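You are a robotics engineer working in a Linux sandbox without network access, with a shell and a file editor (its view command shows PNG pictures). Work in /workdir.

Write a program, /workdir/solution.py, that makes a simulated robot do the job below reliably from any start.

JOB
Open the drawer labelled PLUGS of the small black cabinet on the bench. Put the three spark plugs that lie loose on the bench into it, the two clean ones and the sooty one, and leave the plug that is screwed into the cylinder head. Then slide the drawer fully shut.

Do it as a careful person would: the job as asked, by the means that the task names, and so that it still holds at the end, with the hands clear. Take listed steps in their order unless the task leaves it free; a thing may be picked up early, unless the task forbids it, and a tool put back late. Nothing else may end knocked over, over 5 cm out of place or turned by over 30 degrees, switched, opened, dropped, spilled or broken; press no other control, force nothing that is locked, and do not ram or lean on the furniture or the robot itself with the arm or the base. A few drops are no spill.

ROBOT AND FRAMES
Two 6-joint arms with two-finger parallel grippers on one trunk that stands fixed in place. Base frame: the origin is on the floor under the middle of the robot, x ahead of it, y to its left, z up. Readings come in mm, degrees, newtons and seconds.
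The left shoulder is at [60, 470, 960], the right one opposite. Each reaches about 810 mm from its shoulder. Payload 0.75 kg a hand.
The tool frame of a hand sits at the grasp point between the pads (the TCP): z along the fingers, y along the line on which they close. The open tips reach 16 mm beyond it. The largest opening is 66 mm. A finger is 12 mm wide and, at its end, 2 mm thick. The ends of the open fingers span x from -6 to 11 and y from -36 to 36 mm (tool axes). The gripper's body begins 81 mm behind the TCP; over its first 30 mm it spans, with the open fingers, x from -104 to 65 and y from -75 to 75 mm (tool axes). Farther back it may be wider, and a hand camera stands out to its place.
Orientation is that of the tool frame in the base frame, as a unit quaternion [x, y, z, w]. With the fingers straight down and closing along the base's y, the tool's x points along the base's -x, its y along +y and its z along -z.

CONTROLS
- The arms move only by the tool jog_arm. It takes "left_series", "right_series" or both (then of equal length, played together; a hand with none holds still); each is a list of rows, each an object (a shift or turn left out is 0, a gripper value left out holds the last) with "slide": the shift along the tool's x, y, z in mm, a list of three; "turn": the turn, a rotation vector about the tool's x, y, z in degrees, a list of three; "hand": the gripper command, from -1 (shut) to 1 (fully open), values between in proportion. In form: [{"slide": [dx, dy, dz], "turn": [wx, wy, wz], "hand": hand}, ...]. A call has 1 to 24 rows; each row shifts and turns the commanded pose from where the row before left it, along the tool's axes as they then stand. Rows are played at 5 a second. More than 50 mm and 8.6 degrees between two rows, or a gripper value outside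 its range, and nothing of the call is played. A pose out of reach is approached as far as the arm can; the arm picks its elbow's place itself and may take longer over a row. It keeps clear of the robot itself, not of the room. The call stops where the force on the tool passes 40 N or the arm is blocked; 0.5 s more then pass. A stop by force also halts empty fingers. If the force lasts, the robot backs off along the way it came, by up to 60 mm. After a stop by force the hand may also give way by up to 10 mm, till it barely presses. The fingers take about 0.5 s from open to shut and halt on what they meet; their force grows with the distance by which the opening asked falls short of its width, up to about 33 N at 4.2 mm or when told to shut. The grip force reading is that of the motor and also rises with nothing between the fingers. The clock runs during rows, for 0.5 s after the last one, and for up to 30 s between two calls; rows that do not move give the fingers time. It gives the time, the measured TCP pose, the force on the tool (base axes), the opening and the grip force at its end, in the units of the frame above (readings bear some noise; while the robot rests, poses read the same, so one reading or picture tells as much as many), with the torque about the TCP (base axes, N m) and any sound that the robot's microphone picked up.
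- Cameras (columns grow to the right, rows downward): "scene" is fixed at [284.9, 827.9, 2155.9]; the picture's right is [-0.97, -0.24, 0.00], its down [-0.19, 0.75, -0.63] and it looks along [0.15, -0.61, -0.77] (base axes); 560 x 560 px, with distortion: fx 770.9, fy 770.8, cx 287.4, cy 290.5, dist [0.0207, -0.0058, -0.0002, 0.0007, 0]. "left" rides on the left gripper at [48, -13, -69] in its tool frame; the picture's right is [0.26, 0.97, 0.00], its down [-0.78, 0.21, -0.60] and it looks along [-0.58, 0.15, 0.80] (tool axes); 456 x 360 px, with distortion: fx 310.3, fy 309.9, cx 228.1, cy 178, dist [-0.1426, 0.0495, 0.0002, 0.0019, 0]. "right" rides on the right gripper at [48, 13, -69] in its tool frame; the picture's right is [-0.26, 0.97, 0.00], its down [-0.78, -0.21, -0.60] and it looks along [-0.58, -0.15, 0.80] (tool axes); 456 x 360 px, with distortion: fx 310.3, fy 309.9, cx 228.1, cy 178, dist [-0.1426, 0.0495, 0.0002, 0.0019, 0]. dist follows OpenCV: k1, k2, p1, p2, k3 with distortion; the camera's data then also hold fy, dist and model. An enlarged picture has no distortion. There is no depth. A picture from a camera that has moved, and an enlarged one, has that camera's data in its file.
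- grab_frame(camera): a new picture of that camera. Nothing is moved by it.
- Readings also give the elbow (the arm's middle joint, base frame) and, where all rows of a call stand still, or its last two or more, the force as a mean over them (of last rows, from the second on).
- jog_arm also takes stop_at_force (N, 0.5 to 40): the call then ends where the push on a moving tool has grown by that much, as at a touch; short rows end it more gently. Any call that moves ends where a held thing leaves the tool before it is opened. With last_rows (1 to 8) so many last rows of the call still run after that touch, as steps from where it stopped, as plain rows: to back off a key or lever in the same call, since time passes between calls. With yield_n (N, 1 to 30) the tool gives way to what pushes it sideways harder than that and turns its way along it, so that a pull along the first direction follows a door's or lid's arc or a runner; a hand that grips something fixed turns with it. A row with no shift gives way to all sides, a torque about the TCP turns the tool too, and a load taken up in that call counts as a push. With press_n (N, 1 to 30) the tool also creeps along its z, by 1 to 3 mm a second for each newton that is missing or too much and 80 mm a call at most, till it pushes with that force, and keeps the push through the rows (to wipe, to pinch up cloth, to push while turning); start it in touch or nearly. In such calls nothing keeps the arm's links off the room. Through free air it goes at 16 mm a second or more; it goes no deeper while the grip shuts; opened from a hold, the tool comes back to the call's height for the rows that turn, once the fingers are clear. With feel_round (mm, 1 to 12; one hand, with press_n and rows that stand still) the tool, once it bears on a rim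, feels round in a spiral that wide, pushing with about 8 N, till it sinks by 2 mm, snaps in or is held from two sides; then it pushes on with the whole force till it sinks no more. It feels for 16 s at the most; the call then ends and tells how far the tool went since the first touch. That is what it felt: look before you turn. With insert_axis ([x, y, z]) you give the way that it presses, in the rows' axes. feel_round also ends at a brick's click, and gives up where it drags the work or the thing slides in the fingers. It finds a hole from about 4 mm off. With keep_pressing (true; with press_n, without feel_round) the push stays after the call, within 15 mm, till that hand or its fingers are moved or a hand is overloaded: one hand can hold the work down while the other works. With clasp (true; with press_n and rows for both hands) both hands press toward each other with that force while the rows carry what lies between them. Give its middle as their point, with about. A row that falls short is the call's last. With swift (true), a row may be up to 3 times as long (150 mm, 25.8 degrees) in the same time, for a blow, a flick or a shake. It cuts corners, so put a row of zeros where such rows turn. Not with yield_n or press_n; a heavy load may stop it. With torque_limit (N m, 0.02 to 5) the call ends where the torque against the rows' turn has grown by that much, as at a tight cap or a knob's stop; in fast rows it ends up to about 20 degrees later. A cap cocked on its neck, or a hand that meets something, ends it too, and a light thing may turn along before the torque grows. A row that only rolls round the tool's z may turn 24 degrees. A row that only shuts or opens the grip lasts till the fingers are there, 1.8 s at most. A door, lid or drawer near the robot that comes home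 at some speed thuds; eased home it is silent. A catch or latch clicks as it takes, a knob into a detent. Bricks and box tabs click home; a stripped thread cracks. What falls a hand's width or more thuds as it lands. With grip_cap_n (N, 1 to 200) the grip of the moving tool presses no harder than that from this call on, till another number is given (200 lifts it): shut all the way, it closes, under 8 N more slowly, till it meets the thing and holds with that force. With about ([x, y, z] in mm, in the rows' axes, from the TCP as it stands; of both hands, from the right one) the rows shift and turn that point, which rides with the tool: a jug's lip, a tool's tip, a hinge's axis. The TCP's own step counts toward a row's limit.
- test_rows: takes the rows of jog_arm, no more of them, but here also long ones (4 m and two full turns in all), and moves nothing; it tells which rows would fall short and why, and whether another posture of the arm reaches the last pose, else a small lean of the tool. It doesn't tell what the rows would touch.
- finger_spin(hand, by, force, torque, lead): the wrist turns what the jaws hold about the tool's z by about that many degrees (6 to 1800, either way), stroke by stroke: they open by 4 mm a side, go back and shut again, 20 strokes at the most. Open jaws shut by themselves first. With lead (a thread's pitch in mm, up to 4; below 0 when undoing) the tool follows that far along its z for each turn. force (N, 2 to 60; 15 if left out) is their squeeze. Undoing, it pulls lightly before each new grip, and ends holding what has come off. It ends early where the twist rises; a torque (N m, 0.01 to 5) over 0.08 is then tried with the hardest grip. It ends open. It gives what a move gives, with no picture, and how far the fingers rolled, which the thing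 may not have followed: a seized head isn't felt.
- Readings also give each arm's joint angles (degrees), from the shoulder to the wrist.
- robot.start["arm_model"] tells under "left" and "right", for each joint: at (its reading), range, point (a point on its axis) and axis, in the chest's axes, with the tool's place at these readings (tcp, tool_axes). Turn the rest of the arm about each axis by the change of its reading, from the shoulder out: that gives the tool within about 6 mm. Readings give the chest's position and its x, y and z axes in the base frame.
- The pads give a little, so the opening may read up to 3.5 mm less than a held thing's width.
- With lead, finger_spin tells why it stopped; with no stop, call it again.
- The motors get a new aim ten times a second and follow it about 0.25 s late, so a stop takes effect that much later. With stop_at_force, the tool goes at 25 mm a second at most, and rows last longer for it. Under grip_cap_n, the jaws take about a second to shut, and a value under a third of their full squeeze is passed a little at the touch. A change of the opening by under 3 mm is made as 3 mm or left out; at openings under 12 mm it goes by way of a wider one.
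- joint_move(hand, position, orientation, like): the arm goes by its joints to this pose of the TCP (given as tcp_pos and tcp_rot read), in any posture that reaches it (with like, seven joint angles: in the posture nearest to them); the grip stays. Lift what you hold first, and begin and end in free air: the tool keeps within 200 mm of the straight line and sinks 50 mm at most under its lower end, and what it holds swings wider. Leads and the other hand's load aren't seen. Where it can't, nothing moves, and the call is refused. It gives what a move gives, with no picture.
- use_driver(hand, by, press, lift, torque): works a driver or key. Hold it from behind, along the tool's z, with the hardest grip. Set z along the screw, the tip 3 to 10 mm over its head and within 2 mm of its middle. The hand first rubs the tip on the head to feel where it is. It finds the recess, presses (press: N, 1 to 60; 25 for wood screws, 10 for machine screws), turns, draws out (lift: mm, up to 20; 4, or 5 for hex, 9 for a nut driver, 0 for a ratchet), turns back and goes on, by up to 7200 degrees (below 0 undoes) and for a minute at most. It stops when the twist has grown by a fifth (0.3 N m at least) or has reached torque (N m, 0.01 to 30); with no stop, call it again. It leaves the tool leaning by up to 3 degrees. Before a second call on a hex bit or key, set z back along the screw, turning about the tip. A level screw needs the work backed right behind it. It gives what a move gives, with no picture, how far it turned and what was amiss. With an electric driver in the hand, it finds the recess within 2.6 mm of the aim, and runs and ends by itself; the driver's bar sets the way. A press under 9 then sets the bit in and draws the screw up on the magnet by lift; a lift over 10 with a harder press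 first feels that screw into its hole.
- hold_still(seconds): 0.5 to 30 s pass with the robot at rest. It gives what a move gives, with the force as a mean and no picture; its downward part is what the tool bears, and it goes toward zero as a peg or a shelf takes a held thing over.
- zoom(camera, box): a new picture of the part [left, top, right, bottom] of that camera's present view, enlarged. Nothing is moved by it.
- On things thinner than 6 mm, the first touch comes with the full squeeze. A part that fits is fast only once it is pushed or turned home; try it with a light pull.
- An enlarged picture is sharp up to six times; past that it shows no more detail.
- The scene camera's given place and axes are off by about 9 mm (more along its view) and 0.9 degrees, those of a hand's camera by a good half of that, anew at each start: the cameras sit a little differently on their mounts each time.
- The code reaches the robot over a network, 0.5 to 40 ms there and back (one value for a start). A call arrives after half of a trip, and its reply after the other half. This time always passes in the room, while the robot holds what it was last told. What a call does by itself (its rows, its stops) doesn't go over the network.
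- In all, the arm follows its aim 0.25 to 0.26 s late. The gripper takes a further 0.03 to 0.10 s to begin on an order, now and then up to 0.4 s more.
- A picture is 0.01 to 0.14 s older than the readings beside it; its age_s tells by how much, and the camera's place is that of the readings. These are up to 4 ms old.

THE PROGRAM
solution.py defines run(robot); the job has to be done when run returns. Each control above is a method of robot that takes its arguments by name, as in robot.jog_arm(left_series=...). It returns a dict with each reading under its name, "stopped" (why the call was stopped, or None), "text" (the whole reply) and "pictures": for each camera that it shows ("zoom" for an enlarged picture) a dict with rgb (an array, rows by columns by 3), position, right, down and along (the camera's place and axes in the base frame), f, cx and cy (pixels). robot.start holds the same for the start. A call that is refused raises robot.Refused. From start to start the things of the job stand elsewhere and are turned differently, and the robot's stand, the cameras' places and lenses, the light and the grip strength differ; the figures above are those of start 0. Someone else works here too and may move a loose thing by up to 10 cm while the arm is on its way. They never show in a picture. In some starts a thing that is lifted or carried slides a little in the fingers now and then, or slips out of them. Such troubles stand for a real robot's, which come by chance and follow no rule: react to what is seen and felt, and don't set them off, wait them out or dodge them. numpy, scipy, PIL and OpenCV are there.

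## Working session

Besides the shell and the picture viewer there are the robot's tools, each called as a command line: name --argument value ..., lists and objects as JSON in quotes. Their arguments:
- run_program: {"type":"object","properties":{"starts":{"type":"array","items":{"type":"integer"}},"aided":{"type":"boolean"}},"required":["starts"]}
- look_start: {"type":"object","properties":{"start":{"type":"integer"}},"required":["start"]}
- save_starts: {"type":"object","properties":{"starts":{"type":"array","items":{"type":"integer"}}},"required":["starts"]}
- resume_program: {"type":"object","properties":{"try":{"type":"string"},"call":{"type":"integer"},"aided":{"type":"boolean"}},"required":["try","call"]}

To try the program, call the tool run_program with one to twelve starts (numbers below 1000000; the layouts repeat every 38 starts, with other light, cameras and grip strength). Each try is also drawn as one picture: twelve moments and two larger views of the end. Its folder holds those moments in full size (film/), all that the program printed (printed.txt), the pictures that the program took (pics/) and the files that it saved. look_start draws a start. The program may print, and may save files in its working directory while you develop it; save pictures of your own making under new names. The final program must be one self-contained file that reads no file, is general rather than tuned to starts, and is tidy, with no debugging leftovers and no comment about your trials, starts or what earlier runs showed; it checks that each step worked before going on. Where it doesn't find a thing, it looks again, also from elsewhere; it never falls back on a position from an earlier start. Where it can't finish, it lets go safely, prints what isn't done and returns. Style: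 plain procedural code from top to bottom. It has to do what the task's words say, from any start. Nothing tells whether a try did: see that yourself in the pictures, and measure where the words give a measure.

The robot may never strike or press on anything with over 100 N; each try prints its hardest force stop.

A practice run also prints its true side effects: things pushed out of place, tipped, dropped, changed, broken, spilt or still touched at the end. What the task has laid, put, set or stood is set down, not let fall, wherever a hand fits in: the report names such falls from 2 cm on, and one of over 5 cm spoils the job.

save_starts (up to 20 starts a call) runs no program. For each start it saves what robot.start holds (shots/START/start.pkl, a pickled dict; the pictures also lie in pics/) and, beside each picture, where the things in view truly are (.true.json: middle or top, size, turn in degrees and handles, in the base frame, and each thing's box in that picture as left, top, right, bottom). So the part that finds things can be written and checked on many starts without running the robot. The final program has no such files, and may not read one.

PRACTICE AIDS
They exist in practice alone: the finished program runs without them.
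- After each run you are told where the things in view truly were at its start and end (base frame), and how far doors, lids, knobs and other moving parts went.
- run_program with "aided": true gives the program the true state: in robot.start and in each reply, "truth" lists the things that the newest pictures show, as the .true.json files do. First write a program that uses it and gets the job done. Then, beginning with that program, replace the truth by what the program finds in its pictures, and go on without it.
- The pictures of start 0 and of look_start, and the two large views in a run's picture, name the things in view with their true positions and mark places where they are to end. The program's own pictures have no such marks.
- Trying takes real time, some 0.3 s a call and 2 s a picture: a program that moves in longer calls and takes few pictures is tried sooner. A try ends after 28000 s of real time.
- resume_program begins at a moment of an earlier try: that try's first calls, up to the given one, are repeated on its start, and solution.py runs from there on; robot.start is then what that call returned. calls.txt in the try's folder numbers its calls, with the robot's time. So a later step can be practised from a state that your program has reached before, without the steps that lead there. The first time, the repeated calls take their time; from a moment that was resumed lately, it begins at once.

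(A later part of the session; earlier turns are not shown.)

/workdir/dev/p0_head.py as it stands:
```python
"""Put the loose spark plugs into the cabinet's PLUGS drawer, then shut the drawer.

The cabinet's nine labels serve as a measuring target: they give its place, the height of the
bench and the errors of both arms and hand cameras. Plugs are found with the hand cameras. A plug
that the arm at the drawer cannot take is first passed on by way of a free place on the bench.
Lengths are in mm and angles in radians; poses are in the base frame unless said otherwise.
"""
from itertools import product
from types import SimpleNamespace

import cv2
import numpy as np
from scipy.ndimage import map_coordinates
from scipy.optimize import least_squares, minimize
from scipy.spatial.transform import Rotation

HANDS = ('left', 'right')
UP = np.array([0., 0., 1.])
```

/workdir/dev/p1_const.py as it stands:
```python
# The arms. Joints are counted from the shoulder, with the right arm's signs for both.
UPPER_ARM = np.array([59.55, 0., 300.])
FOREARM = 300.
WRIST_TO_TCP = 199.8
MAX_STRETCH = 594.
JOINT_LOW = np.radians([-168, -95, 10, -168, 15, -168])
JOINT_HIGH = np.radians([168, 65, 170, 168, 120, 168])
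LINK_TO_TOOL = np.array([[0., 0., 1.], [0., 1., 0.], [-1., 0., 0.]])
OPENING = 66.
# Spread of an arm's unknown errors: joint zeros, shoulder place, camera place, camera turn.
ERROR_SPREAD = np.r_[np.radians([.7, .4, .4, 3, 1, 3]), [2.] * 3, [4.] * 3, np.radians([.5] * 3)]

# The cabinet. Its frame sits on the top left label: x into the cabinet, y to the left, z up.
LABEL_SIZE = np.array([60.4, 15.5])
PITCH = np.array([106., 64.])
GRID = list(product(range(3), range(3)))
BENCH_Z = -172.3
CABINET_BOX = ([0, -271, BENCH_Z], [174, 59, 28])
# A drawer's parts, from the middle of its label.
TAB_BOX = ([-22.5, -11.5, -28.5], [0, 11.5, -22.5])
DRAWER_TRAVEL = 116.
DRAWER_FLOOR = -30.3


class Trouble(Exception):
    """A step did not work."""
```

```bash
cd /workdir/dev; cat > lg.py <<'E'
import pickle,sys,numpy as np
np.set_printoptions(suppress=True,linewidth=200,precision=1)
def load(r): return pickle.load(open(f'/workdir/runs/{r}/log.pkl','rb'))
def show(r,a,b,what='plug'):
    log=load(r)
    for i in range(a,min(b,len(log))):
        n,kw,d=log[i]
        if n!='jog_arm': print(i,n); continue
        h='left' if 'left_series' in kw else 'right'; rows=kw[h+'_series']
        T=d.get('truth',[]); p=np.array(d[h+'_tcp_pos'])
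        if what=='plug':
            t=min([t for t in T if t['name'].endswith('spark plug')],key=lambda t:np.linalg.norm(t['centre']-p)); x=(t['centre'],t['yaw'],t['tilt'])
        else:
            x=[(t['centre'][:2],t.get('yaw'),t.get('joint',t.get('slid'))) for t in T if t['name'] in('plugs drawer','black parts cabinet')]
        print(i,h[0],len(rows),'%.1f'%d['t'],p.round(),np.array(d[h+'_ft_force']).round(),d[h+'_grip_width'],x,(d['stopped'] or '')[8:45])
if __name__=='__main__': show(sys.argv[1],int(sys.argv[2]),int(sys.argv[3]),*sys.argv[4:])
E
python - <<'E'
from lg import *
log=load('014_start4'); print([t for t in log[-1][2]['truth'] if t['name'] in('plugs drawer','black parts cabinet')]); print(len(log))
E
python lg.py 014_start4 283 312 d
```

```text
[{'name': 'plugs drawer', 'centre': [744.0, -72.0, 1073.0], 'handles': [[665.0, -55.0, 1067.0]], 'moves': 'slides', 'axis': [-0.98, 0.21, 0.0], 'now': 15.1, 'shut_open': [0.0, 121.0]}, {'name': 'black parts cabinet', 'centre': [757.0, -183.0, 1020.0], 'size': [330.0, 170.0, 200.0], 'yaw': -102.0, 'tilt': 0, 'foot_top_z': [920.0, 1120.0]}]
322
283 r 7 633.0 [ 588.  -92. 1086.] [-12.  -6.   2.] 0.0 [([662.0, -79.0], None, None), ([727.0, -189.0], -93.0, None)] 
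284 r 8 635.1 [ 609.  -93. 1086.] [-20. -13.  -0.] 0.0 [([683.0, -80.0], None, None), ([727.0, -189.0], -93.0, None)] 
285 r 4 636.4 [ 612.  -93. 1085.] [-18. -11.   1.] 0.0 [([686.0, -80.0], None, None), ([727.0, -189.0], -93.0, None)] 
286 r 14 639.7 [ 551.  -94. 1082.] [14. 16. -4.] 0.0 [([686.0, -80.0], None, None), ([727.0, -189.0], -93.0, None)] 
287 r 3 641.2 [ 551.  -94. 1083.] [11. 13. -3.] 65.9 [([686.0, -80.0], None, None), ([727.0, -189.0], -93.0, None)] 
288 r 23 646.4 [ 415.  -58. 1154.] [ 1.  1. -6.] 65.9 [([686.0, -80.0], None, None), ([727.0, -189.0], -93.0, None)] 
289 grab_frame
290 r 3 648.0 [ 414.  -58. 1156.] [ 9. 19.  5.] 0.0 [([686.0, -80.0], None, None), ([727.0, -189.0], -93.0, None)] 
291 r 23 653.1 [ 553.  -85. 1083.] [-2. -0.  4.] 0.0 [([686.0, -80.0], None, None), ([727.0, -189.0], -93.0, None)] 
292 r 9 655.4 [ 598.  -86. 1083.] [-15. -16.  -1.] 0.0 [([686.0, -80.0], None, None), ([727.0, -189.0], -93.0, None)] 
293 r 2 656.3 [ 599.  -88. 1083.] [14. 16. -1.] 0.0 [([686.0, -80.0], None, None), ([727.0, -189.0], -93.0, None)] 
294 r 8 658.4 [ 607.  -90. 1082.] [-15. -16.  -0.] 0.0 [([686.0, -80.0], None, None), ([727.0, -189.0], -93.0, None)] 
295 r 6 660.2 [ 624.  -83. 1082.] [-21. -17.  -2.] 0.0 [([698.0, -76.0], None, None), ([734.0, -187.0], -95.0, None)] 
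296 r 6 661.9 [ 638.  -78. 1083.] [-20. -13.  -1.] 0.0 [([712.0, -74.0], None, None), ([743.0, -186.0], -98.0, None)] 
297 r 3 663.0 [ 639.  -78. 1082.] [-21. -14.  -1.] 0.0 [([713.0, -74.0], None, None), ([743.0, -186.0], -98.0, None)] 
298 r 5 664.5 [ 644.  -78. 1082.] [-23. -17.  -1.] 0.0 [([719.0, -75.0], None, None), ([743.0, -186.0], -98.0, None)] 
299 r 14 667.8 [ 584.  -81. 1082.] [18. 18. -2.] 0.0 [([719.0, -75.0], None, None), ([743.0, -186.0], -98.0, None)] 
300 r 3 669.3 [ 584.  -81. 1082.] [16. 19. -2.] 65.9 [([719.0, -75.0], None, None), ([743.0, -186.0], -98.0, None)] 
301 r 24 674.7 [ 450.  -33. 1152.] [ 1. -4. -8.] 65.9 [([719.0, -75.0], None, None), ([743.0, -186.0], -98.0, None)] 
302 r 2 675.6 [ 450.  -33. 1152.] [-0. -3. -7.] 65.9 [([719.0, -75.0], None, None), ([743.0, -186.0], -98.0, None)] 
303 grab_frame
304 r 7 677.6 [ 454.  -72. 1154.] [11. 22.  9.] 65.9 [([719.0, -75.0], None, None), ([743.0, -186.0], -98.0, None)] 
305 grab_frame
306 r 12 680.6 [ 424. -165. 1166.] [10. 14.  9.] 65.9 [([719.0, -75.0], None, None), ([743.0, -186.0], -98.0, None)] 
307 grab_frame
308 r 3 682.2 [ 424. -165. 1166.] [ 7. 10.  2.] 0.0 [([719.0, -75.0], None, None), ([743.0, -186.0], -98.0, None)] 
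309 r 16 685.9 [ 588.  -73. 1083.] [-14. -16.  -0.] 0.0 [([719.0, -75.0], None, None), ([743.0, -186.0], -98.0, None)] 
310 r 9 688.2 [ 636.  -79. 1087.] [-18. -18.  -1.] 0.0 [([719.0, -75.0], None, None), ([743.0, -186.0], -98.0, None)] 
311 r 2 689.2 [ 634.  -78. 1083.] [19. 18. -2.] 0.0 [([719.0, -75.0], None, None), ([743.0, -186.0], -98.0, None)] 
```

```bash
cd /workdir/dev; python lg.py 014_start3 117 122; python lg.py 014_start2 106 113;  python lg.py 014_start2 177 182; python lg.py 014_start2 255 262; python lg.py 014_start2 301 305; python lg.py 014_start2 349 353;python lg.py 014_start0 160 164; python lg.py 014_start35 73 77
```

```text
117 l 19 288.3 [ 538.  -32. 1182.] [-2.  4.  1.] 10.9 ([535.0, -28.0, 1158.0], -49.0, 41) 
118 l 3 289.4 [ 538.  -32. 1191.] [ -3.   1. -11.] 10.9 ([536.0, -28.0, 1167.0], -48.0, 42) 
119 l 2 290.7 [ 538.  -31. 1185.] [ 0. -0.  1.] 10.9 ([536.0, -27.0, 1161.0], -48.0, 42) in row 2 (left hand): the force on th
120 r 3 295.4 [ 300. -471. 1160.] [-1.  0. -2.] 65.5 ([508.0, -288.0, 930.0], -96.0, 0) 
121 l 24 301.0 [ 300.  474. 1158.] [ 9. -1.  5.] 10.9 ([277.0, 476.0, 1153.0], -4.0, 25) 
106 r 5 278.3 [462. 111. 942.] [-17. -33.  -4.] 34.0 ([477.0, 114.0, 930.0], -158.0, 0) 
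107 r 3 279.6 [462. 112. 942.] [3. 7. 5.] 10.9 ([478.0, 114.0, 930.0], -158.0, 0) 
108 r 14 280.9 [456. 110. 951.] [-15. -31.  -4.] 10.9 ([472.0, 112.0, 939.0], -158.0, 1) in row 5 (right hand): the force on t
109 l 3 282.2 [ 295.  467. 1158.] [-3. -2. -6.] 65.7 ([473.0, 112.0, 938.0], -158.0, 1) 
110 r 24 284.7 [482.  12. 991.] [ -7. -12.  -5.] 0.0 ([480.0, 36.0, 930.0], -1.0, 0) in row 6 (right hand): the held thing
111 r 3 286.2 [482.  12. 991.] [ -7. -11.  -4.] 66.0 ([480.0, 36.0, 930.0], -1.0, 0) 
112 r 17 290.4 [ 289.  -43. 1164.] [ 7. 17.  8.] 66.0 ([480.0, 36.0, 930.0], -1.0, 0) 
177 r 3 453.8 [451.  -1. 944.] [-19. -28.  -1.] 10.6 ([477.0, -5.0, 929.0], 179.0, 119) 
178 r 9 456.1 [428.  -0. 994.] [ 0. -0. -9.] 10.6 ([454.0, -5.0, 980.0], 179.0, 118) 
179 r 24 459.3 [ 473. -100. 1049.] [ 9. 10.  7.] 0.0 ([496.0, 5.0, 930.0], 40.0, 120) in row 9 (right hand): the held thing
180 r 3 460.8 [ 473. -100. 1048.] [ 9. 10.  6.] 66.0 ([496.0, 5.0, 930.0], 40.0, 120) 
181 r 8 463.0 [ 355. -119. 1142.] [13. 20. 10.] 66.0 ([463.0, -251.0, 930.0], -3.0, 0) 
255 r 4 639.7 [491.  35. 940.] [-19. -27.  -4.] 34.0 ([484.0, 34.0, 930.0], -1.0, 0) 
256 r 3 641.0 [492.  35. 940.] [-11. -13.   1.] 10.6 ([484.0, 32.0, 930.0], 3.0, 2) 
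257 r 9 642.4 [486.  34. 942.] [-10. -13.  -1.] 10.6 ([478.0, 31.0, 933.0], 3.0, 4) in row 5 (right hand): the force on t
258 l 3 643.7 [ 301.  471. 1157.] [-1.  2. -2.] 66.0 ([479.0, 31.0, 936.0], 3.0, 4) 
259 r 24 649.3 [ 470. -302. 1228.] [14.  9. 11.] 10.6 ([470.0, -291.0, 1222.0], -49.0, 48) 
260 r 19 653.6 [ 298. -473. 1158.] [ -9.   1. -12.] 10.6 ([312.0, -472.0, 1155.0], -178.0, 38) 
261 l 14 656.9 [ 301.  146. 1159.] [-0.  1.  6.] 66.0 ([463.0, -251.0, 930.0], -3.0, 0) 
301 r 3 755.0 [ 477. -248.  944.] [-0.  0.  6.] 10.6 ([464.0, -251.0, 930.0], -2.0, 0) 
302 r 8 757.2 [ 456. -248.  987.] [-2. -2. -1.] 0.0 ([452.0, -256.0, 930.0], 12.0, 60) in row 7 (right hand): the held thing
303 r 3 758.7 [ 456. -248.  987.] [-3. -1. -2.] 65.7 ([452.0, -256.0, 930.0], 12.0, 60) 
304 r 24 764.1 [ 353. -333. 1116.] [12.  6.  6.] 65.7 ([452.0, -256.0, 930.0], 12.0, 60) 
349 r 3 854.1 [ 466. -251.  942.] [-6. -2.  2.] 10.9 ([451.0, -257.0, 930.0], 11.0, 60) 
350 r 8 856.4 [ 444. -255.  985.] [-1.  1. -1.] 0.0 ([442.0, -258.0, 930.0], 8.0, 60) in row 7 (right hand): the held thing
351 r 3 857.9 [ 444. -255.  985.] [-0.  0.  0.] 66.0 ([442.0, -258.0, 930.0], 8.0, 60) 
352 r 24 863.4 [ 435. -232. 1101.] [-17.  -9. -12.] 66.0 ([442.0, -258.0, 930.0], 8.0, 60) 
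160 l 3 421.7 [492. -11. 941.] [-20.  28.   0.] 10.6 ([484.0, -5.0, 930.0], -2.0, 0) 
161 l 9 424.4 [462. -10. 976.] [-14.  25.  -8.] 0.0 ([476.0, -4.0, 930.0], 0.0, 0) in row 8 (left hand): the held thing 
162 l 24 429.9 [ 411.  340. 1179.] [14. -7. 11.] 0.0 ([551.0, 121.0, 1072.0], -11.0, 60) 
163 l 10 432.5 [ 295.  472. 1159.] [-2. -1. -4.] 0.0 ([492.0, 224.0, 930.0], 136.0, 0) 
73 l 12 194.6 [626. 142. 979.] [ 25. -13.  -0.] 11.2 ([621.0, 145.0, 967.0], -30.0, 0) 
74 l 18 196.8 [ 600.  152. 1013.] [-17.   8.  -6.] 0.0 ([639.0, 145.0, 930.0], -65.0, 120) in row 6 (left hand): the held thing 
75 l 3 198.3 [ 601.  152. 1013.] [-4.  2. -2.] 65.6 ([639.0, 145.0, 930.0], -65.0, 120) 
76 l 17 202.3 [ 436.  269. 1166.] [12. -4.  4.] 65.6 ([639.0, 145.0, 930.0], -65.0, 120) 
```

```bash
cd /workdir/dev; python - <<'E'
from lg import *
from lib import *
log=load('014_start2')
for i in range(296,303): print(i,log[i][0],log[i][2].get('right_tcp_pos'),log[i][2].get('right_gripper_force'),log[i][2].get('right_grip_width'))
print(log[302][1])
# force vs stretch
import glob
D=[]
for r in glob.glob('/workdir/runs/01[34]_*'):
    for n,kw,d in load(r.split('/')[-1]):
        if n=='jog_arm':
            h='left' if 'left_series' in kw else 'right'
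            z=Rotation.from_quat(d[h+'_tcp_rot']).as_matrix()[:,2]
            w=np.array(d[h+'_tcp_pos'])-199.8*z-[60,470 if h=='left' else -470,960]
            D.append((np.linalg.norm(w),np.linalg.norm(d[h+'_ft_force']),'passed its' in (d['stopped'] or '')))
D=np.array(D)
for a in range(520,600,8):
    m=(D[:,0]>=a)&(D[:,0]<a+8)
    if m.any(): print(a,m.sum(),np.percentile(D[m,1],[50,90,100]),D[m,2].sum())
print(D[D[:,2]>0])
E
cat > ../solution.py <<'E'
import numpy as np
def run(robot):
    def show(r):
        p=np.array(r['right_tcp_pos']); t=min([t for t in r['truth'] if t['name'].endswith('spark plug')],key=lambda t:np.linalg.norm(t['centre']-p))
        print(round(r['t'],1),p.round(),(t['centre']-p).round(),t['yaw'],t['tilt'],r['right_grip_width'],r['right_gripper_force'],(r.get('stopped') or '')[:60])
    show(robot.start)
    for k in range(8):
        show(robot.jog_arm(right_series=[{'slide':[0,0,-8]}]))
E
```

```text
296 jog_arm [472.2, -249.1, 946.1] 0.0 34.0
297 jog_arm [471.5, -250.2, 946.2] 0.0 34.0
298 jog_arm [471.7, -250.1, 946.7] 0.1 34.0
299 jog_arm [472.2, -249.6, 947.5] 0.0 34.0
300 jog_arm [476.6, -247.8, 944.0] 0.1 34.0
301 jog_arm [476.9, -248.0, 943.9] 26.1 10.6
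302 jog_arm [456.5, -248.2, 986.7] 20.3 0.0
{'right_series': [{'slide': [1.9882469328152117, -0.633044385060707, -11.000582420437851], 'turn': [0.3705228065800715, 0.5258886928519173, 0.2830765712208088]}, {'slide': [1.8588499493794732, -0.5447230220115564, -10.998399596414153], 'turn': [0.379940235150315, 0.517918926943869, 0.285202335533089]}, {'slide': [3.1233226152897786, -2.3578003632924265, -12.312234325280416], 'turn': [0.49050380987428005, 0.29421895033644935, -0.05472391331776714]}, {'slide': [0.1379623113425362, 0.02829858362313717, -9.971934204613087], 'turn': [-0.00806583300798499, -0.010237776097436323, 0.016200320575486662]}, {'slide': [0.13808090294753134, 0.030788654882087447, -9.970367352329726], 'turn': [-0.007867393575181337, -0.010452660395389989, 0.0167600514215114]}, {'slide': [0.1381372230008609, 0.03309951358777785, -9.968552584489212], 'turn': [-0.007641198004345849, -0.010691297785387842, 0.017310527305364816]}, {'slide': [0.1381354544603874, 0.03522598541847457, -9.966497131176288], 'turn': [-0.007388720324916754, -0.010953311286377916, 0.01785037750889271]}, {'slide': [0, 0, 0]}]}
520 42 [17.75 22.38 27.67] 0.0
528 85 [20.38 23.83 29.33] 0.0
536 51 [21.01 25.53 27.96] 0.0
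544 67 [21.88 27.1  30.27] 0.0
552 126 [21.32 28.82 32.25] 0.0
560 94 [22.88 28.66 32.61] 0.0
568 85 [25.56 30.04 32.32] 0.0
576 88 [26.45 31.47 38.97] 0.0
584 139 [29.57 34.93 39.46] 2.0
592 46 [23.06 34.2  37.2 ] 1.0
[[592.07   0.7    1.  ]
 [588.13  34.6    1.  ]
 [588.84  16.3    1.  ]]
```

resume_program --try "runs/014_start2" --call 301 --aided true

```text
start 2: the program ran to its end; ended at 761 s after 8 calls; force stops 2, the hardest at 40 N; side effects: spark plug on the floor; picture: runs/015_start2/film.png
truly, at the start (base frame, mm): plugs drawer middle [645.0, -84.0, 1073.0], slid to 0.0 (shut 0.0, open 121.0); spark plug middle [463.0, -251.0, 930.0], turned -3.0 degrees; sooty spark plug middle [494.0, 256.0, 930.0], turned 107.0 degrees; spark plug middle [591.0, 30.0, 930.0], turned -36.0 degrees; nuts drawer middle [645.0, -296.0, 1073.0], slid to 0.0 (shut 0.0, open 121.0); needles drawer middle [645.0, -295.0, 1009.0], slid to 0.0 (shut 0.0, open 121.0); gaskets drawer middle [645.0, -295.0, 945.0], slid to 0.0 (shut 0.0, open 121.0); screwdriver middle [690.0, 426.0, 931.0], turned -90.0 degrees
truly, at the end (base frame, mm): plugs drawer middle [529.0, -83.0, 1073.0], slid to 116.0 (shut 0.0, open 121.0); spark plug middle [455.0, -255.0, 930.0], turned 0.0 degrees; bench drawers drawer7 top [541.0, -83.0, 1062.0], turned -90.0 degrees; gaskets drawer middle [645.0, -295.0, 945.0], slid to 0.0 (shut 0.0, open 121.0); needles drawer middle [645.0, -295.0, 1009.0], slid to 0.0 (shut 0.0, open 121.0); floats drawer middle [645.0, -189.0, 945.0], slid to 0.0 (shut 0.0, open 121.0); clips drawer middle [645.0, -189.0, 1009.0], slid to 0.0 (shut 0.0, open 121.0); nuts drawer middle [645.0, -295.0, 1073.0], slid to 0.0 (shut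 0.0, open 121.0); fuses drawer middle [645.0, -189.0, 1073.0], slid to 0.0 (shut 0.0, open 121.0); black parts cabinet middle [665.0, -190.0, 1020.0], turned -90.0 degrees; jets drawer middle [645.0, -83.0, 945.0], slid to 0.0 (shut 0.0, open 121.0); springs drawer middle [645.0, -83.0, 1009.0], slid to 0.0 (shut 0.0, open 121.0); screwdriver middle [690.0, 426.0, 931.0], turned -90.0 degrees
truly, parts that move: plugs drawer slides from 0 (shut) to 121 (open) mm: 0 at the start, 0 to 116 on the way, 116 at the end; nuts drawer slides from 0 (shut) to 121 (open) mm: 0 at the start, 0 to 0 on the way, 0 at the end; needles drawer slides from 0 (shut) to 121 (open) mm: 0 at the start, 0 to 0 on the way, 0 at the end; gaskets drawer slides from 0 (shut) to 121 (open) mm: 0 at the start, 0 to 0 on the way, 0 at the end; fuses drawer slides from 0 (shut) to 121 (open) mm: 0 at the start, 0 to 0 on the way, 0 at the end; clips drawer slides from 0 (shut) to 121 (open) mm: 0 at the start, 0 to 0 on the way, 0 at the end; springs drawer slides from 0 (shut) to 121 (open) mm: 0 at the start, 0 to 0 on the way, 0 at the end; floats drawer slides from 0 (shut) to 121 (open) mm: 0 at the start, 0 to 0 on the way, 0 at the end
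755.0 [ 477. -248.  944.] [-13.  -3. -14.] -2.0 0 10.6 25.8 
755.7 [ 476. -249.  944.] [-13.  -3. -15.] -2.0 1 10.6 26.3 
756.4 [ 472. -250.  943.] [-13.  -3. -14.] -2.0 3 10.6 25.8 
757.1 [ 468. -250.  946.] [-13.  -4. -13.] -2.0 4 10.6 25.9 
757.8 [ 465. -251.  954.] [-10.  -4. -24.] 0.0 1 11.6 0.0 
758.9 [ 464. -251.  956.] [ -8.  -4. -26.] 0.0 0 0.0 20.1 stopped in row 1 (right hand): the held thing left the tool;
759.6 [ 461. -253.  956.] [ -6.  -2. -26.] 0.0 0 0.0 20.3 
760.3 [ 457. -252.  957.] [ -2.  -3. -27.] 0.0 0 0.0 20.7 
761.0 [ 454. -253.  965.] [  2.  -2. -35.] 0.0 0 0.0 20.8
```

```bash
cd /workdir/dev; sed -i "s/t.get('joint',t.get('slid'))/t.get('now')/" lg.py; python lg.py 014_start4 274 286 d; python - <<'E'
from lg import *
log=load('014_start4')
i=[k for k,(n,kw,d) in enumerate(log) if 5<d.get('right_grip_width',0)<6]; print(i)
show('014_start4',i[0]-1,i[0]+9,'d')
print(log[279][2]['right_tcp_rot'],log[i[0]][2]['right_tcp_rot'])
E
```

```text
274 r 9 618.4 [ 443. -110. 1084.] [-2. -5.  4.] 0.0 [([573.0, -89.0], None, 109.7), ([707.0, -190.0], -88.0, None)] 
275 r 2 619.3 [ 442. -107. 1086.] [ -6. -14.   0.] 0.0 [([573.0, -89.0], None, 109.7), ([707.0, -190.0], -88.0, None)] 
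276 r 5 620.8 [ 486. -105. 1089.] [ -9. -13.  -1.] 0.0 [([573.0, -89.0], None, 109.7), ([707.0, -190.0], -88.0, None)] 
277 r 2 621.7 [ 485. -105. 1087.] [1. 2. 5.] 0.0 [([573.0, -89.0], None, 109.7), ([707.0, -190.0], -88.0, None)] 
278 r 6 623.4 [ 494. -106. 1085.] [ -9. -11.   0.] 0.0 [([573.0, -89.0], None, 109.7), ([707.0, -190.0], -88.0, None)] 
279 r 7 625.3 [ 510. -100. 1086.] [-15. -12.   0.] 0.0 [([584.0, -85.0], None, 107.6), ([713.0, -190.0], -89.0, None)] 
280 r 7 627.2 [ 529.  -97. 1086.] [-16. -12.   1.] 0.0 [([603.0, -82.0], None, 94.5), ([717.0, -189.0], -90.0, None)] 
281 r 7 629.2 [ 549.  -95. 1086.] [-16. -11.   0.] 0.0 [([622.0, -81.0], None, 78.8), ([719.0, -189.0], -91.0, None)] 
282 r 7 631.1 [ 569.  -92. 1086.] [-17. -11.   1.] 0.0 [([643.0, -79.0], None, 65.7), ([724.0, -189.0], -92.0, None)] 
283 r 7 633.0 [ 588.  -92. 1086.] [-12.  -6.   2.] 0.0 [([662.0, -79.0], None, 50.3), ([727.0, -189.0], -93.0, None)] 
284 r 8 635.1 [ 609.  -93. 1086.] [-20. -13.  -0.] 0.0 [([683.0, -80.0], None, 29.5), ([727.0, -189.0], -93.0, None)] 
285 r 4 636.4 [ 612.  -93. 1085.] [-18. -11.   1.] 0.0 [([686.0, -80.0], None, 26.8), ([727.0, -189.0], -93.0, None)] 
[161, 162, 163, 164, 165, 166, 167, 181, 182, 183]
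160 r 2 383.8 [ 616.  -97. 1067.] [-13. -16.  -0.] 33.8 [([695.0, -84.0], None, 0.0), ([715.0, -190.0], -90.0, None)] 
161 r 3 385.1 [ 616.  -96. 1067.] [-12. -14.   0.] 5.4 [([695.0, -83.0], None, -0.0), ([715.0, -190.0], -90.0, None)] 
162 r 10 387.6 [ 598.  -98. 1068.] [20. 19. -2.] 5.4 [([678.0, -84.0], None, 13.4), ([712.0, -190.0], -89.0, None)] 
163 r 6 389.4 [ 580.  -98. 1068.] [20. 17. -3.] 5.4 [([660.0, -85.0], None, 31.2), ([712.0, -190.0], -89.0, None)] 
164 r 6 391.1 [ 559.  -99. 1068.] [18. 15. -2.] 5.4 [([639.0, -85.0], None, 50.7), ([712.0, -190.0], -89.0, None)] 
165 r 7 393.0 [ 540.  -99. 1068.] [18. 16. -4.] 5.4 [([620.0, -86.0], None, 69.3), ([711.0, -190.0], -89.0, None)] 
166 r 7 394.9 [ 520. -100. 1068.] [16. 16. -2.] 5.4 [([600.0, -87.0], None, 87.4), ([710.0, -190.0], -89.0, None)] 
167 r 6 396.6 [ 500. -101. 1068.] [16. 13. -3.] 5.4 [([580.0, -87.0], None, 107.1), ([710.0, -190.0], -89.0, None)] 
168 r 3 398.0 [ 495.  -96. 1066.] [ 7. 11. -5.] 34.3 [([580.0, -87.0], None, 107.1), ([710.0, -190.0], -89.0, None)] 
169 r 5 399.5 [ 451.  -95. 1062.] [ 9. 15. -5.] 34.3 [([580.0, -87.0], None, 107.1), ([710.0, -190.0], -89.0, None)] 
[-0.49, 0.509, -0.497, 0.504] [-0.476, 0.522, -0.51, 0.491]
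```

```bash
cd /workdir/dev; cat > ../solution.py <<'E'
import numpy as np
from scipy.spatial.transform import Rotation
def run(robot):
    np.set_printoptions(suppress=True)
    R=Rotation.from_quat(robot.start['right_tcp_rot']).as_matrix()
    def show(tag,r):
        T={t['name']:t for t in r['truth']}; d=T['plugs drawer']
        print(tag,round(r['t'],1),np.round(r['right_tcp_pos']),np.round(r['right_ft_force']),'out',d['now'],'back',round(d['centre'][0]+d['now'],1))
    def go(tag,v,n):
        show(tag,robot.jog_arm(right_series=[{'slide':(R.T@np.array(v)/n).tolist()}]*n))
    show('start',robot.start)
    go('contact',[10,0,0],10)
    go('1mm',[20,0,0],20)
    go('2mm',[20,0,0],10)
    go('.5mm',[12,0,0],24)
    go('5mm',[20,0,0],4)
    go('down',[0,0,-6],3)
    go('2mm',[20,0,0],10)
    go('1mm',[20,0,0],20)
E
```

```text
(no output)
```

resume_program --try "runs/014_start4" --call 278 --aided true

```text
start 4: the program ran to its end; ended at 648 s after 8 calls; force stops 0; side effects: bench drawers drawer7 is still touched; picture: runs/016_start4/film.png
truly, at the start (base frame, mm): plugs drawer middle [695.0, -84.0, 1073.0], slid to 0.0 (shut 0.0, open 121.0); spark plug middle [550.0, -328.0, 930.0], turned 118.0 degrees; sooty spark plug middle [639.0, 278.0, 930.0], turned 177.0 degrees; spark plug middle [527.0, 169.0, 930.0], turned -176.0 degrees; nuts drawer middle [695.0, -296.0, 1073.0], slid to 0.0 (shut 0.0, open 121.0)
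truly, at the end (base frame, mm): plugs drawer middle [686.0, -83.0, 1073.0], slid to 2.6 (shut 0.0, open 121.0); sooty spark plug middle [685.0, -71.0, 1072.0], turned 11.0 degrees; spark plug middle [691.0, -98.0, 1072.0], turned 9.0 degrees; springs drawer middle [689.0, -83.0, 1009.0], slid to 0.0 (shut 0.0, open 121.0); fuses drawer middle [691.0, -189.0, 1073.0], slid to 0.0 (shut 0.0, open 121.0); clips drawer middle [691.0, -189.0, 1009.0], slid to -0.0 (shut 0.0, open 121.0); jets drawer middle [689.0, -83.0, 945.0], slid to -0.0 (shut 0.0, open 121.0); black parts cabinet middle [711.0, -189.0, 1020.0], turned -89.0 degrees; floats drawer middle [691.0, -189.0, 945.0], slid to -0.0 (shut 0.0, open 121.0); nuts drawer middle [693.0, -295.0, 1073.0], slid to 0.0 (shut 0.0, open 121.0); needles drawer middle [693.0, -295.0, 1009.0], slid to 0.0 (shut 0.0, open 121.0); socket middle [790.0, 75.0, 937.0], turned -87.0 degrees; socket middle [788.0, 122.0, 936.0], turned -90.0 degrees; piston middle [859.0, 39.0, 946.0], turned -92.0 degrees; socket middle [800.0, 200.0, 937.0], turned 180.0 degrees; spark test button middle [910.0, 120.0, 988.0], slid to -0.0 (shut 0.0, open 5.0)
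truly, parts that move: plugs drawer slides from 0 (shut) to 121 (open) mm: 0 at the start, 0 to 109.8 on the way, 2.6 at the end; nuts drawer slides from 0 (shut) to 121 (open) mm: 0 at the start, 0 to 0 on the way, 0 at the end; fuses drawer slides from 0 (shut) to 121 (open) mm: 0 at the start, 0 to 0 on the way, 0 at the end; clips drawer slides from 0 (shut) to 121 (open) mm: 0 at the start, 0 to 0 on the way, -0 at the end; springs drawer slides from 0 (shut) to 121 (open) mm: 0 at the start, 0 to 0 on the way, 0 at the end; needles drawer slides from 0 (shut) to 121 (open) mm: 0 at the start, 0 to 0 on the way, 0 at the end; floats drawer slides from 0 (shut) to 121 (open) mm: 0 at the start, 0 to 0 on the way, -0 at the end; jets drawer slides from 0 (shut) to 121 (open) mm: 0 at the start, 0 to 0 on the way, -0 at the end
start 623.4 [ 494. -106. 1085.] [ -9. -13.   1.] out 109.7 back 682.7
contact 625.9 [ 502. -104. 1085.] [-14. -13.   1.] out 109.7 back 684.7
1mm 630.5 [ 520. -102. 1085.] [-15. -13.   0.] out 95.3 back 688.3
2mm 633.0 [ 539. -101. 1085.] [-16. -10.   0.] out 76.0 back 689.0
.5mm 638.3 [ 552. -101. 1085.] [-16. -11.   1.] out 63.7 back 688.7
5mm 639.6 [ 573. -101. 1085.] [-17. -14.  -1.] out 42.6 back 688.6
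down 640.7 [ 574. -101. 1085.] [-8. -4.  5.] out 41.5 back 688.5
2mm 643.2 [ 591. -101. 1083.] [-18. -12.   2.] out 24.2 back 688.2
1mm 647.7 [ 612. -101. 1082.] [-19. -13.   0.] out 2.6 back 688.6
```

```bash
cd /workdir/dev && cat mk.sh && wc -l p*.py harness.py lib.py && cat p0_head.py p1_const.py p2_kin.py p3_room.py
```

```text
#!/bin/bash
cd /workdir/dev; cat p0_head.py p1_const.py p2_kin.py p3_room.py p4_move.py p5_see.py p5b_plug.py p6_cab.py p7_plan.py p9_exp.py p8_act.py "$@" harness.py > ../solution.py
   19 p0_head.py
   28 p1_const.py
   91 p2_kin.py
   93 p3_room.py
   86 p4_move.py
  207 p5_see.py
  122 p5b_plug.py
  138 p6_cab.py
  144 p7_plan.py
  319 p8_act.py
   53 p9_exp.py
   30 harness.py
   31 lib.py
 1361 total
"""Put the loose spark plugs into the cabinet's PLUGS drawer, then shut the drawer.

The cabinet's nine labels serve as a measuring target: they give its place, the height of the
bench and the errors of both arms and hand cameras. Plugs are found with the hand cameras. A plug
that the arm at the drawer cannot take is first passed on by way of a free place on the bench.
Lengths are in mm and angles in radians; poses are in the base frame unless said otherwise.
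"""
from itertools import product
from types import SimpleNamespace

import cv2
import numpy as np
from scipy.ndimage import map_coordinates
from scipy.optimize import least_squares, minimize
from scipy.spatial.transform import Rotation

HANDS = ('left', 'right')
UP = np.array([0., 0., 1.])

# The arms. Joints are counted from the shoulder, with the right arm's signs for both.
UPPER_ARM = np.array([59.55, 0., 300.])
FOREARM = 300.
WRIST_TO_TCP = 199.8
MAX_STRETCH = 594.
JOINT_LOW = np.radians([-168, -95, 10, -168, 15, -168])
JOINT_HIGH = np.radians([168, 65, 170, 168, 120, 168])
LINK_TO_TOOL = np.array([[0., 0., 1.], [0., 1., 0.], [-1., 0., 0.]])
OPENING = 66.
# Spread of an arm's unknown errors: joint zeros, shoulder place, camera place, camera turn.
ERROR_SPREAD = np.r_[np.radians([.7, .4, .4, 3, 1, 3]), [2.] * 3, [4.] * 3, np.radians([.5] * 3)]

# The cabinet. Its frame sits on the top left label: x into the cabinet, y to the left, z up.
LABEL_SIZE = np.array([60.4, 15.5])
PITCH = np.array([106., 64.])
GRID = list(product(range(3), range(3)))
BENCH_Z = -172.3
CABINET_BOX = ([0, -271, BENCH_Z], [174, 59, 28])
# A drawer's parts, from the middle of its label.
TAB_BOX = ([-22.5, -11.5, -28.5], [0, 11.5, -22.5])
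DRAWER_TRAVEL = 116.
DRAWER_FLOOR = -30.3


class Trouble(Exception):
    """A step did not work."""


# ---------------------------------------------------------------- geometry

def unit(v):
    v = np.asarray(v, float)
    return v / np.linalg.norm(v, axis=-1, keepdims=True)


def turn(axis, angle):
    """Rotation matrices about one of the axes 0, 1, 2."""
    angle = np.asarray(angle, float)
    i, j = (axis + 1) % 3, (axis + 2) % 3
    m = np.zeros(angle.shape + (3, 3))
    m[..., axis, axis] = 1
    m[..., i, i] = m[..., j, j] = np.cos(angle)
    m[..., j, i] = np.sin(angle)
    m[..., i, j] = -np.sin(angle)
    return m


def spin(vector):
    return Rotation.from_rotvec(vector).as_matrix()


def flip(m):
    return np.swapaxes(m, -1, -2)


def apply(m, v):
    return (m @ np.asarray(v, float)[..., None])[..., 0]


def forward(shoulder, q):
    """TCP, tool axes and elbow for joint angles q."""
    upper = turn(2, q[..., 0]) @ turn(1, q[..., 1])
    fore = upper @ turn(1, q[..., 2] - np.pi / 2)
    axes = fore @ turn(0, q[..., 3]) @ turn(1, q[..., 4]) @ turn(0, q[..., 5]) @ LINK_TO_TOOL
    elbow = shoulder + upper @ UPPER_ARM
    return elbow + fore[..., 0] * FOREARM + axes[..., 2] * WRIST_TO_TCP, axes, elbow


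def inverse(shoulder, tcp, axes):
    """Joint angles with the elbow up, and whether they are within easy reach."""
    wrist = tcp - axes[..., 2] * WRIST_TO_TCP - shoulder
    far, upper = np.linalg.norm(wrist, axis=-1), np.linalg.norm(UPPER_ARM)
    rise = np.arcsin(wrist[..., 2] / far)
    at_shoulder = np.arccos(np.clip((upper**2 + far**2 - FOREARM**2) / (2 * upper * far), -1, 1))
    at_wrist = np.arccos(np.clip((FOREARM**2 + far**2 - upper**2) / (2 * FOREARM * far), -1, 1))
    waist = np.arctan2(wrist[..., 1], wrist[..., 0])
    lift = np.arctan2(UPPER_ARM[2], UPPER_ARM[0]) - rise - at_shoulder
    droop = at_wrist - rise
    m = flip(turn(2, waist) @ turn(1, droop)) @ axes @ LINK_TO_TOOL.T
    q = np.stack([waist, lift, droop - lift + np.pi / 2, np.arctan2(m[..., 1, 0], -m[..., 2, 0]),
                  np.arccos(np.clip(m[..., 0, 0], -1, 1)), np.arctan2(m[..., 0, 1], m[..., 0, 2])], -1)
    return q, (far < MAX_STRETCH) & (q > JOINT_LOW).all(-1) & (q < JOINT_HIGH).all(-1)


def tool_pose(arm, q, error=None):
    """Where TCP, tool axes and elbow truly are when the joints read q."""
    error = arm.error if error is None else error
    return forward(arm.shoulder + error[6:9], q + error[:6])


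def joints_for(arm, tcp, axes):
    """Joint readings that truly put the tool at this pose."""
    q, ok = inverse(arm.shoulder + arm.error[6:9], tcp, axes)
    return q - arm.error[:6], ok


def camera_pose(arm, q, error=None):
    error = arm.error if error is None else error
    tcp, axes, _ = tool_pose(arm, q, error)
    return tcp + axes @ (arm.lens + error[9:12]), axes @ spin(error[12:15]) @ arm.lens_axes


def from_cabinet(cabinet, points):
    return np.asarray(points, float) @ turn(2, cabinet[3]).T + cabinet[:3]


def to_cabinet(cabinet, points):
    return (points - cabinet[:3]) @ turn(2, cabinet[3])


def label_place(cell, out=0.):
    return np.array([-out, -cell[0] * PITCH[0], -cell[1] * PITCH[1]])


def label_corners(cell, out=0.):
    signs = np.array([[0, 1, 1], [0, -1, 1], [0, -1, -1], [0, 1, -1]])
    return label_place(cell, out) + signs * np.r_[0, LABEL_SIZE / 2]


# ---------------------------------------------------------------- keeping clear

def hand_balls(arm, width):
    """Balls that cover a hand: centres in tool axes, and radii."""
    balls = [(x, side * (width / 2 + y), z, r) for side in (1, -1) for x, y, z, r in FINGER_BALLS]
    balls += BODY_BALLS + [(*(arm.lens + offset), r) for *offset, r in CAMERA_BALLS]
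    balls = np.array(balls, float)
    return balls[:, :3], balls[:, 3]


def furniture(job, out):
    """The cabinet with its drawer `out`, as low and high corners of boxes in the cabinet's frame."""
    tabs = [np.array(TAB_BOX) + label_place(cell, out if cell == job.cell else 0) for cell in GRID]
    drawer = [np.array(box) + label_place(job.cell, out) for box in DRAWER_BOXES] if out > 5 else []
    return np.array([CABINET_BOX] + tabs + drawer, float)


def boxes(job, out):
    """All that the arms keep away from."""
    return np.concatenate([furniture(job, out), [job.keep_out]])


def box_distance(points, corners):
    """Distance from points to the nearest of the boxes, below zero inside."""
    nearest = np.full(points.shape[:-1], np.inf, np.float32)
    points = points.astype(np.float32)
    for low, high in corners.astype(np.float32):
        x, y, z = (np.abs(points[..., i] - (low[i] + high[i]) / 2) - (high[i] - low[i]) / 2 for i in range(3))
        outside = np.sqrt(np.maximum(x, 0)**2 + np.maximum(y, 0)**2 + np.maximum(z, 0)**2)
        nearest = np.minimum(nearest, outside + np.minimum(np.maximum(np.maximum(x, y), z), 0))
    return nearest


def arm_balls(job, arm, q, width):
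    """Balls that cover hand and forearm, in the cabinet's frame; the fingers come first."""
    tcp, axes, elbow = tool_pose(arm, q)
    centres, radii = hand_balls(arm, width)
    wrist = tcp - axes[..., 2] * WRIST_TO_TCP
    forearm = wrist[..., None, :] + np.linspace(0, .6, 5)[:, None] * (elbow - wrist)[..., None, :]
    centres = np.concatenate([tcp[..., None, :] + centres @ flip(axes), forearm], -2)
    return to_cabinet(job.cabinet, centres), np.r_[radii, [42] * 5]


def clearance(job, arm, q):
    """The least room between the arm, with what it holds, and the things around."""
    centres, radii = arm_balls(job, arm, q, arm.asked if arm.held is None else 22)
    if arm.held is not None:
        tcp, axes, _ = tool_pose(arm, q)
        centres = np.concatenate([centres, to_cabinet(job.cabinet, tcp[..., None, :] + arm.held @ flip(axes))], -2)
        radii = np.r_[radii, [11] * len(arm.held)]
    return (np.minimum(box_distance(centres, boxes(job, job.out)), centres[..., 2] - BENCH_Z - 20) - radii).min(-1)


def route(job, arm, goal, margin=22.):
    """Joint readings by which the arm gets to `goal` with room to spare; None if there is no way."""
    start = arm.q
    ends = [(tool_pose(arm, q)[0], min(clearance(job, arm, q), margin) - 2) for q in (start, goal)]

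    def cost(a, b):
        q = np.linspace(a, b, 24, axis=-2)
        tcp = tool_pose(arm, q)[0]
        need = np.minimum.reduce([np.full(q.shape[:-1], margin)]
                                 + [room + .15 * np.linalg.norm(tcp - end, axis=-1) for end, room in ends])
        steps = np.linalg.norm(np.diff(tcp, axis=-2), axis=-1)
        if arm.held is not None:
            over_floor = np.maximum(-SAFE_DEPTH - to_cabinet(job.cabinet, tcp)[..., 1:, 0], 0)
            steps = steps * (1 + over_floor / 15)
        length = steps.sum(-1) + 60 * np.linalg.norm(b - a, axis=-1)
        return np.where((clearance(job, arm, q) >= need).all(-1), length, np.inf)

    direct = cost(start, goal)
    if direct < np.inf and arm.held is None:
        return [goal]
    vias = np.array([start + part * (goal - start) + np.radians([waist, lift, elbow, 0, tip, 0])
                     for part, waist, lift, elbow, tip in product((0, .5, 1), (-14, 0, 14), (0, -8, -16, -28, -42),
                                                                  (-14, 0, 14, 30), (0, -18))])
    vias = vias[(vias > JOINT_LOW).all(1) & (vias < JOINT_HIGH).all(1)]
    vias = vias[clearance(job, arm, vias) > margin / 2]
    first, second = cost(np.broadcast_to(start, vias.shape), vias), cost(vias, np.broadcast_to(goal, vias.shape))
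    places = tool_pose(arm, vias)[0]
    hope = first[:, None] + np.linalg.norm(places[:, None] - places, axis=-1) + second
    a, b = np.unravel_index(np.argsort(hope, axis=None)[:1500], hope.shape)
    best, path = direct, [goal]
    for part in range(0, len(a), 300):
        i, j = a[part:part + 300], b[part:part + 300]
        total = first[i] + cost(vias[i], vias[j]) + second[j] + 30 * (i != j)
        if total.min() < best:
            best, path = total.min(), [vias[i[total.argmin()]], vias[j[total.argmin()]], goal]
        if best < np.inf:
            break
    return path if best < np.inf else None
```

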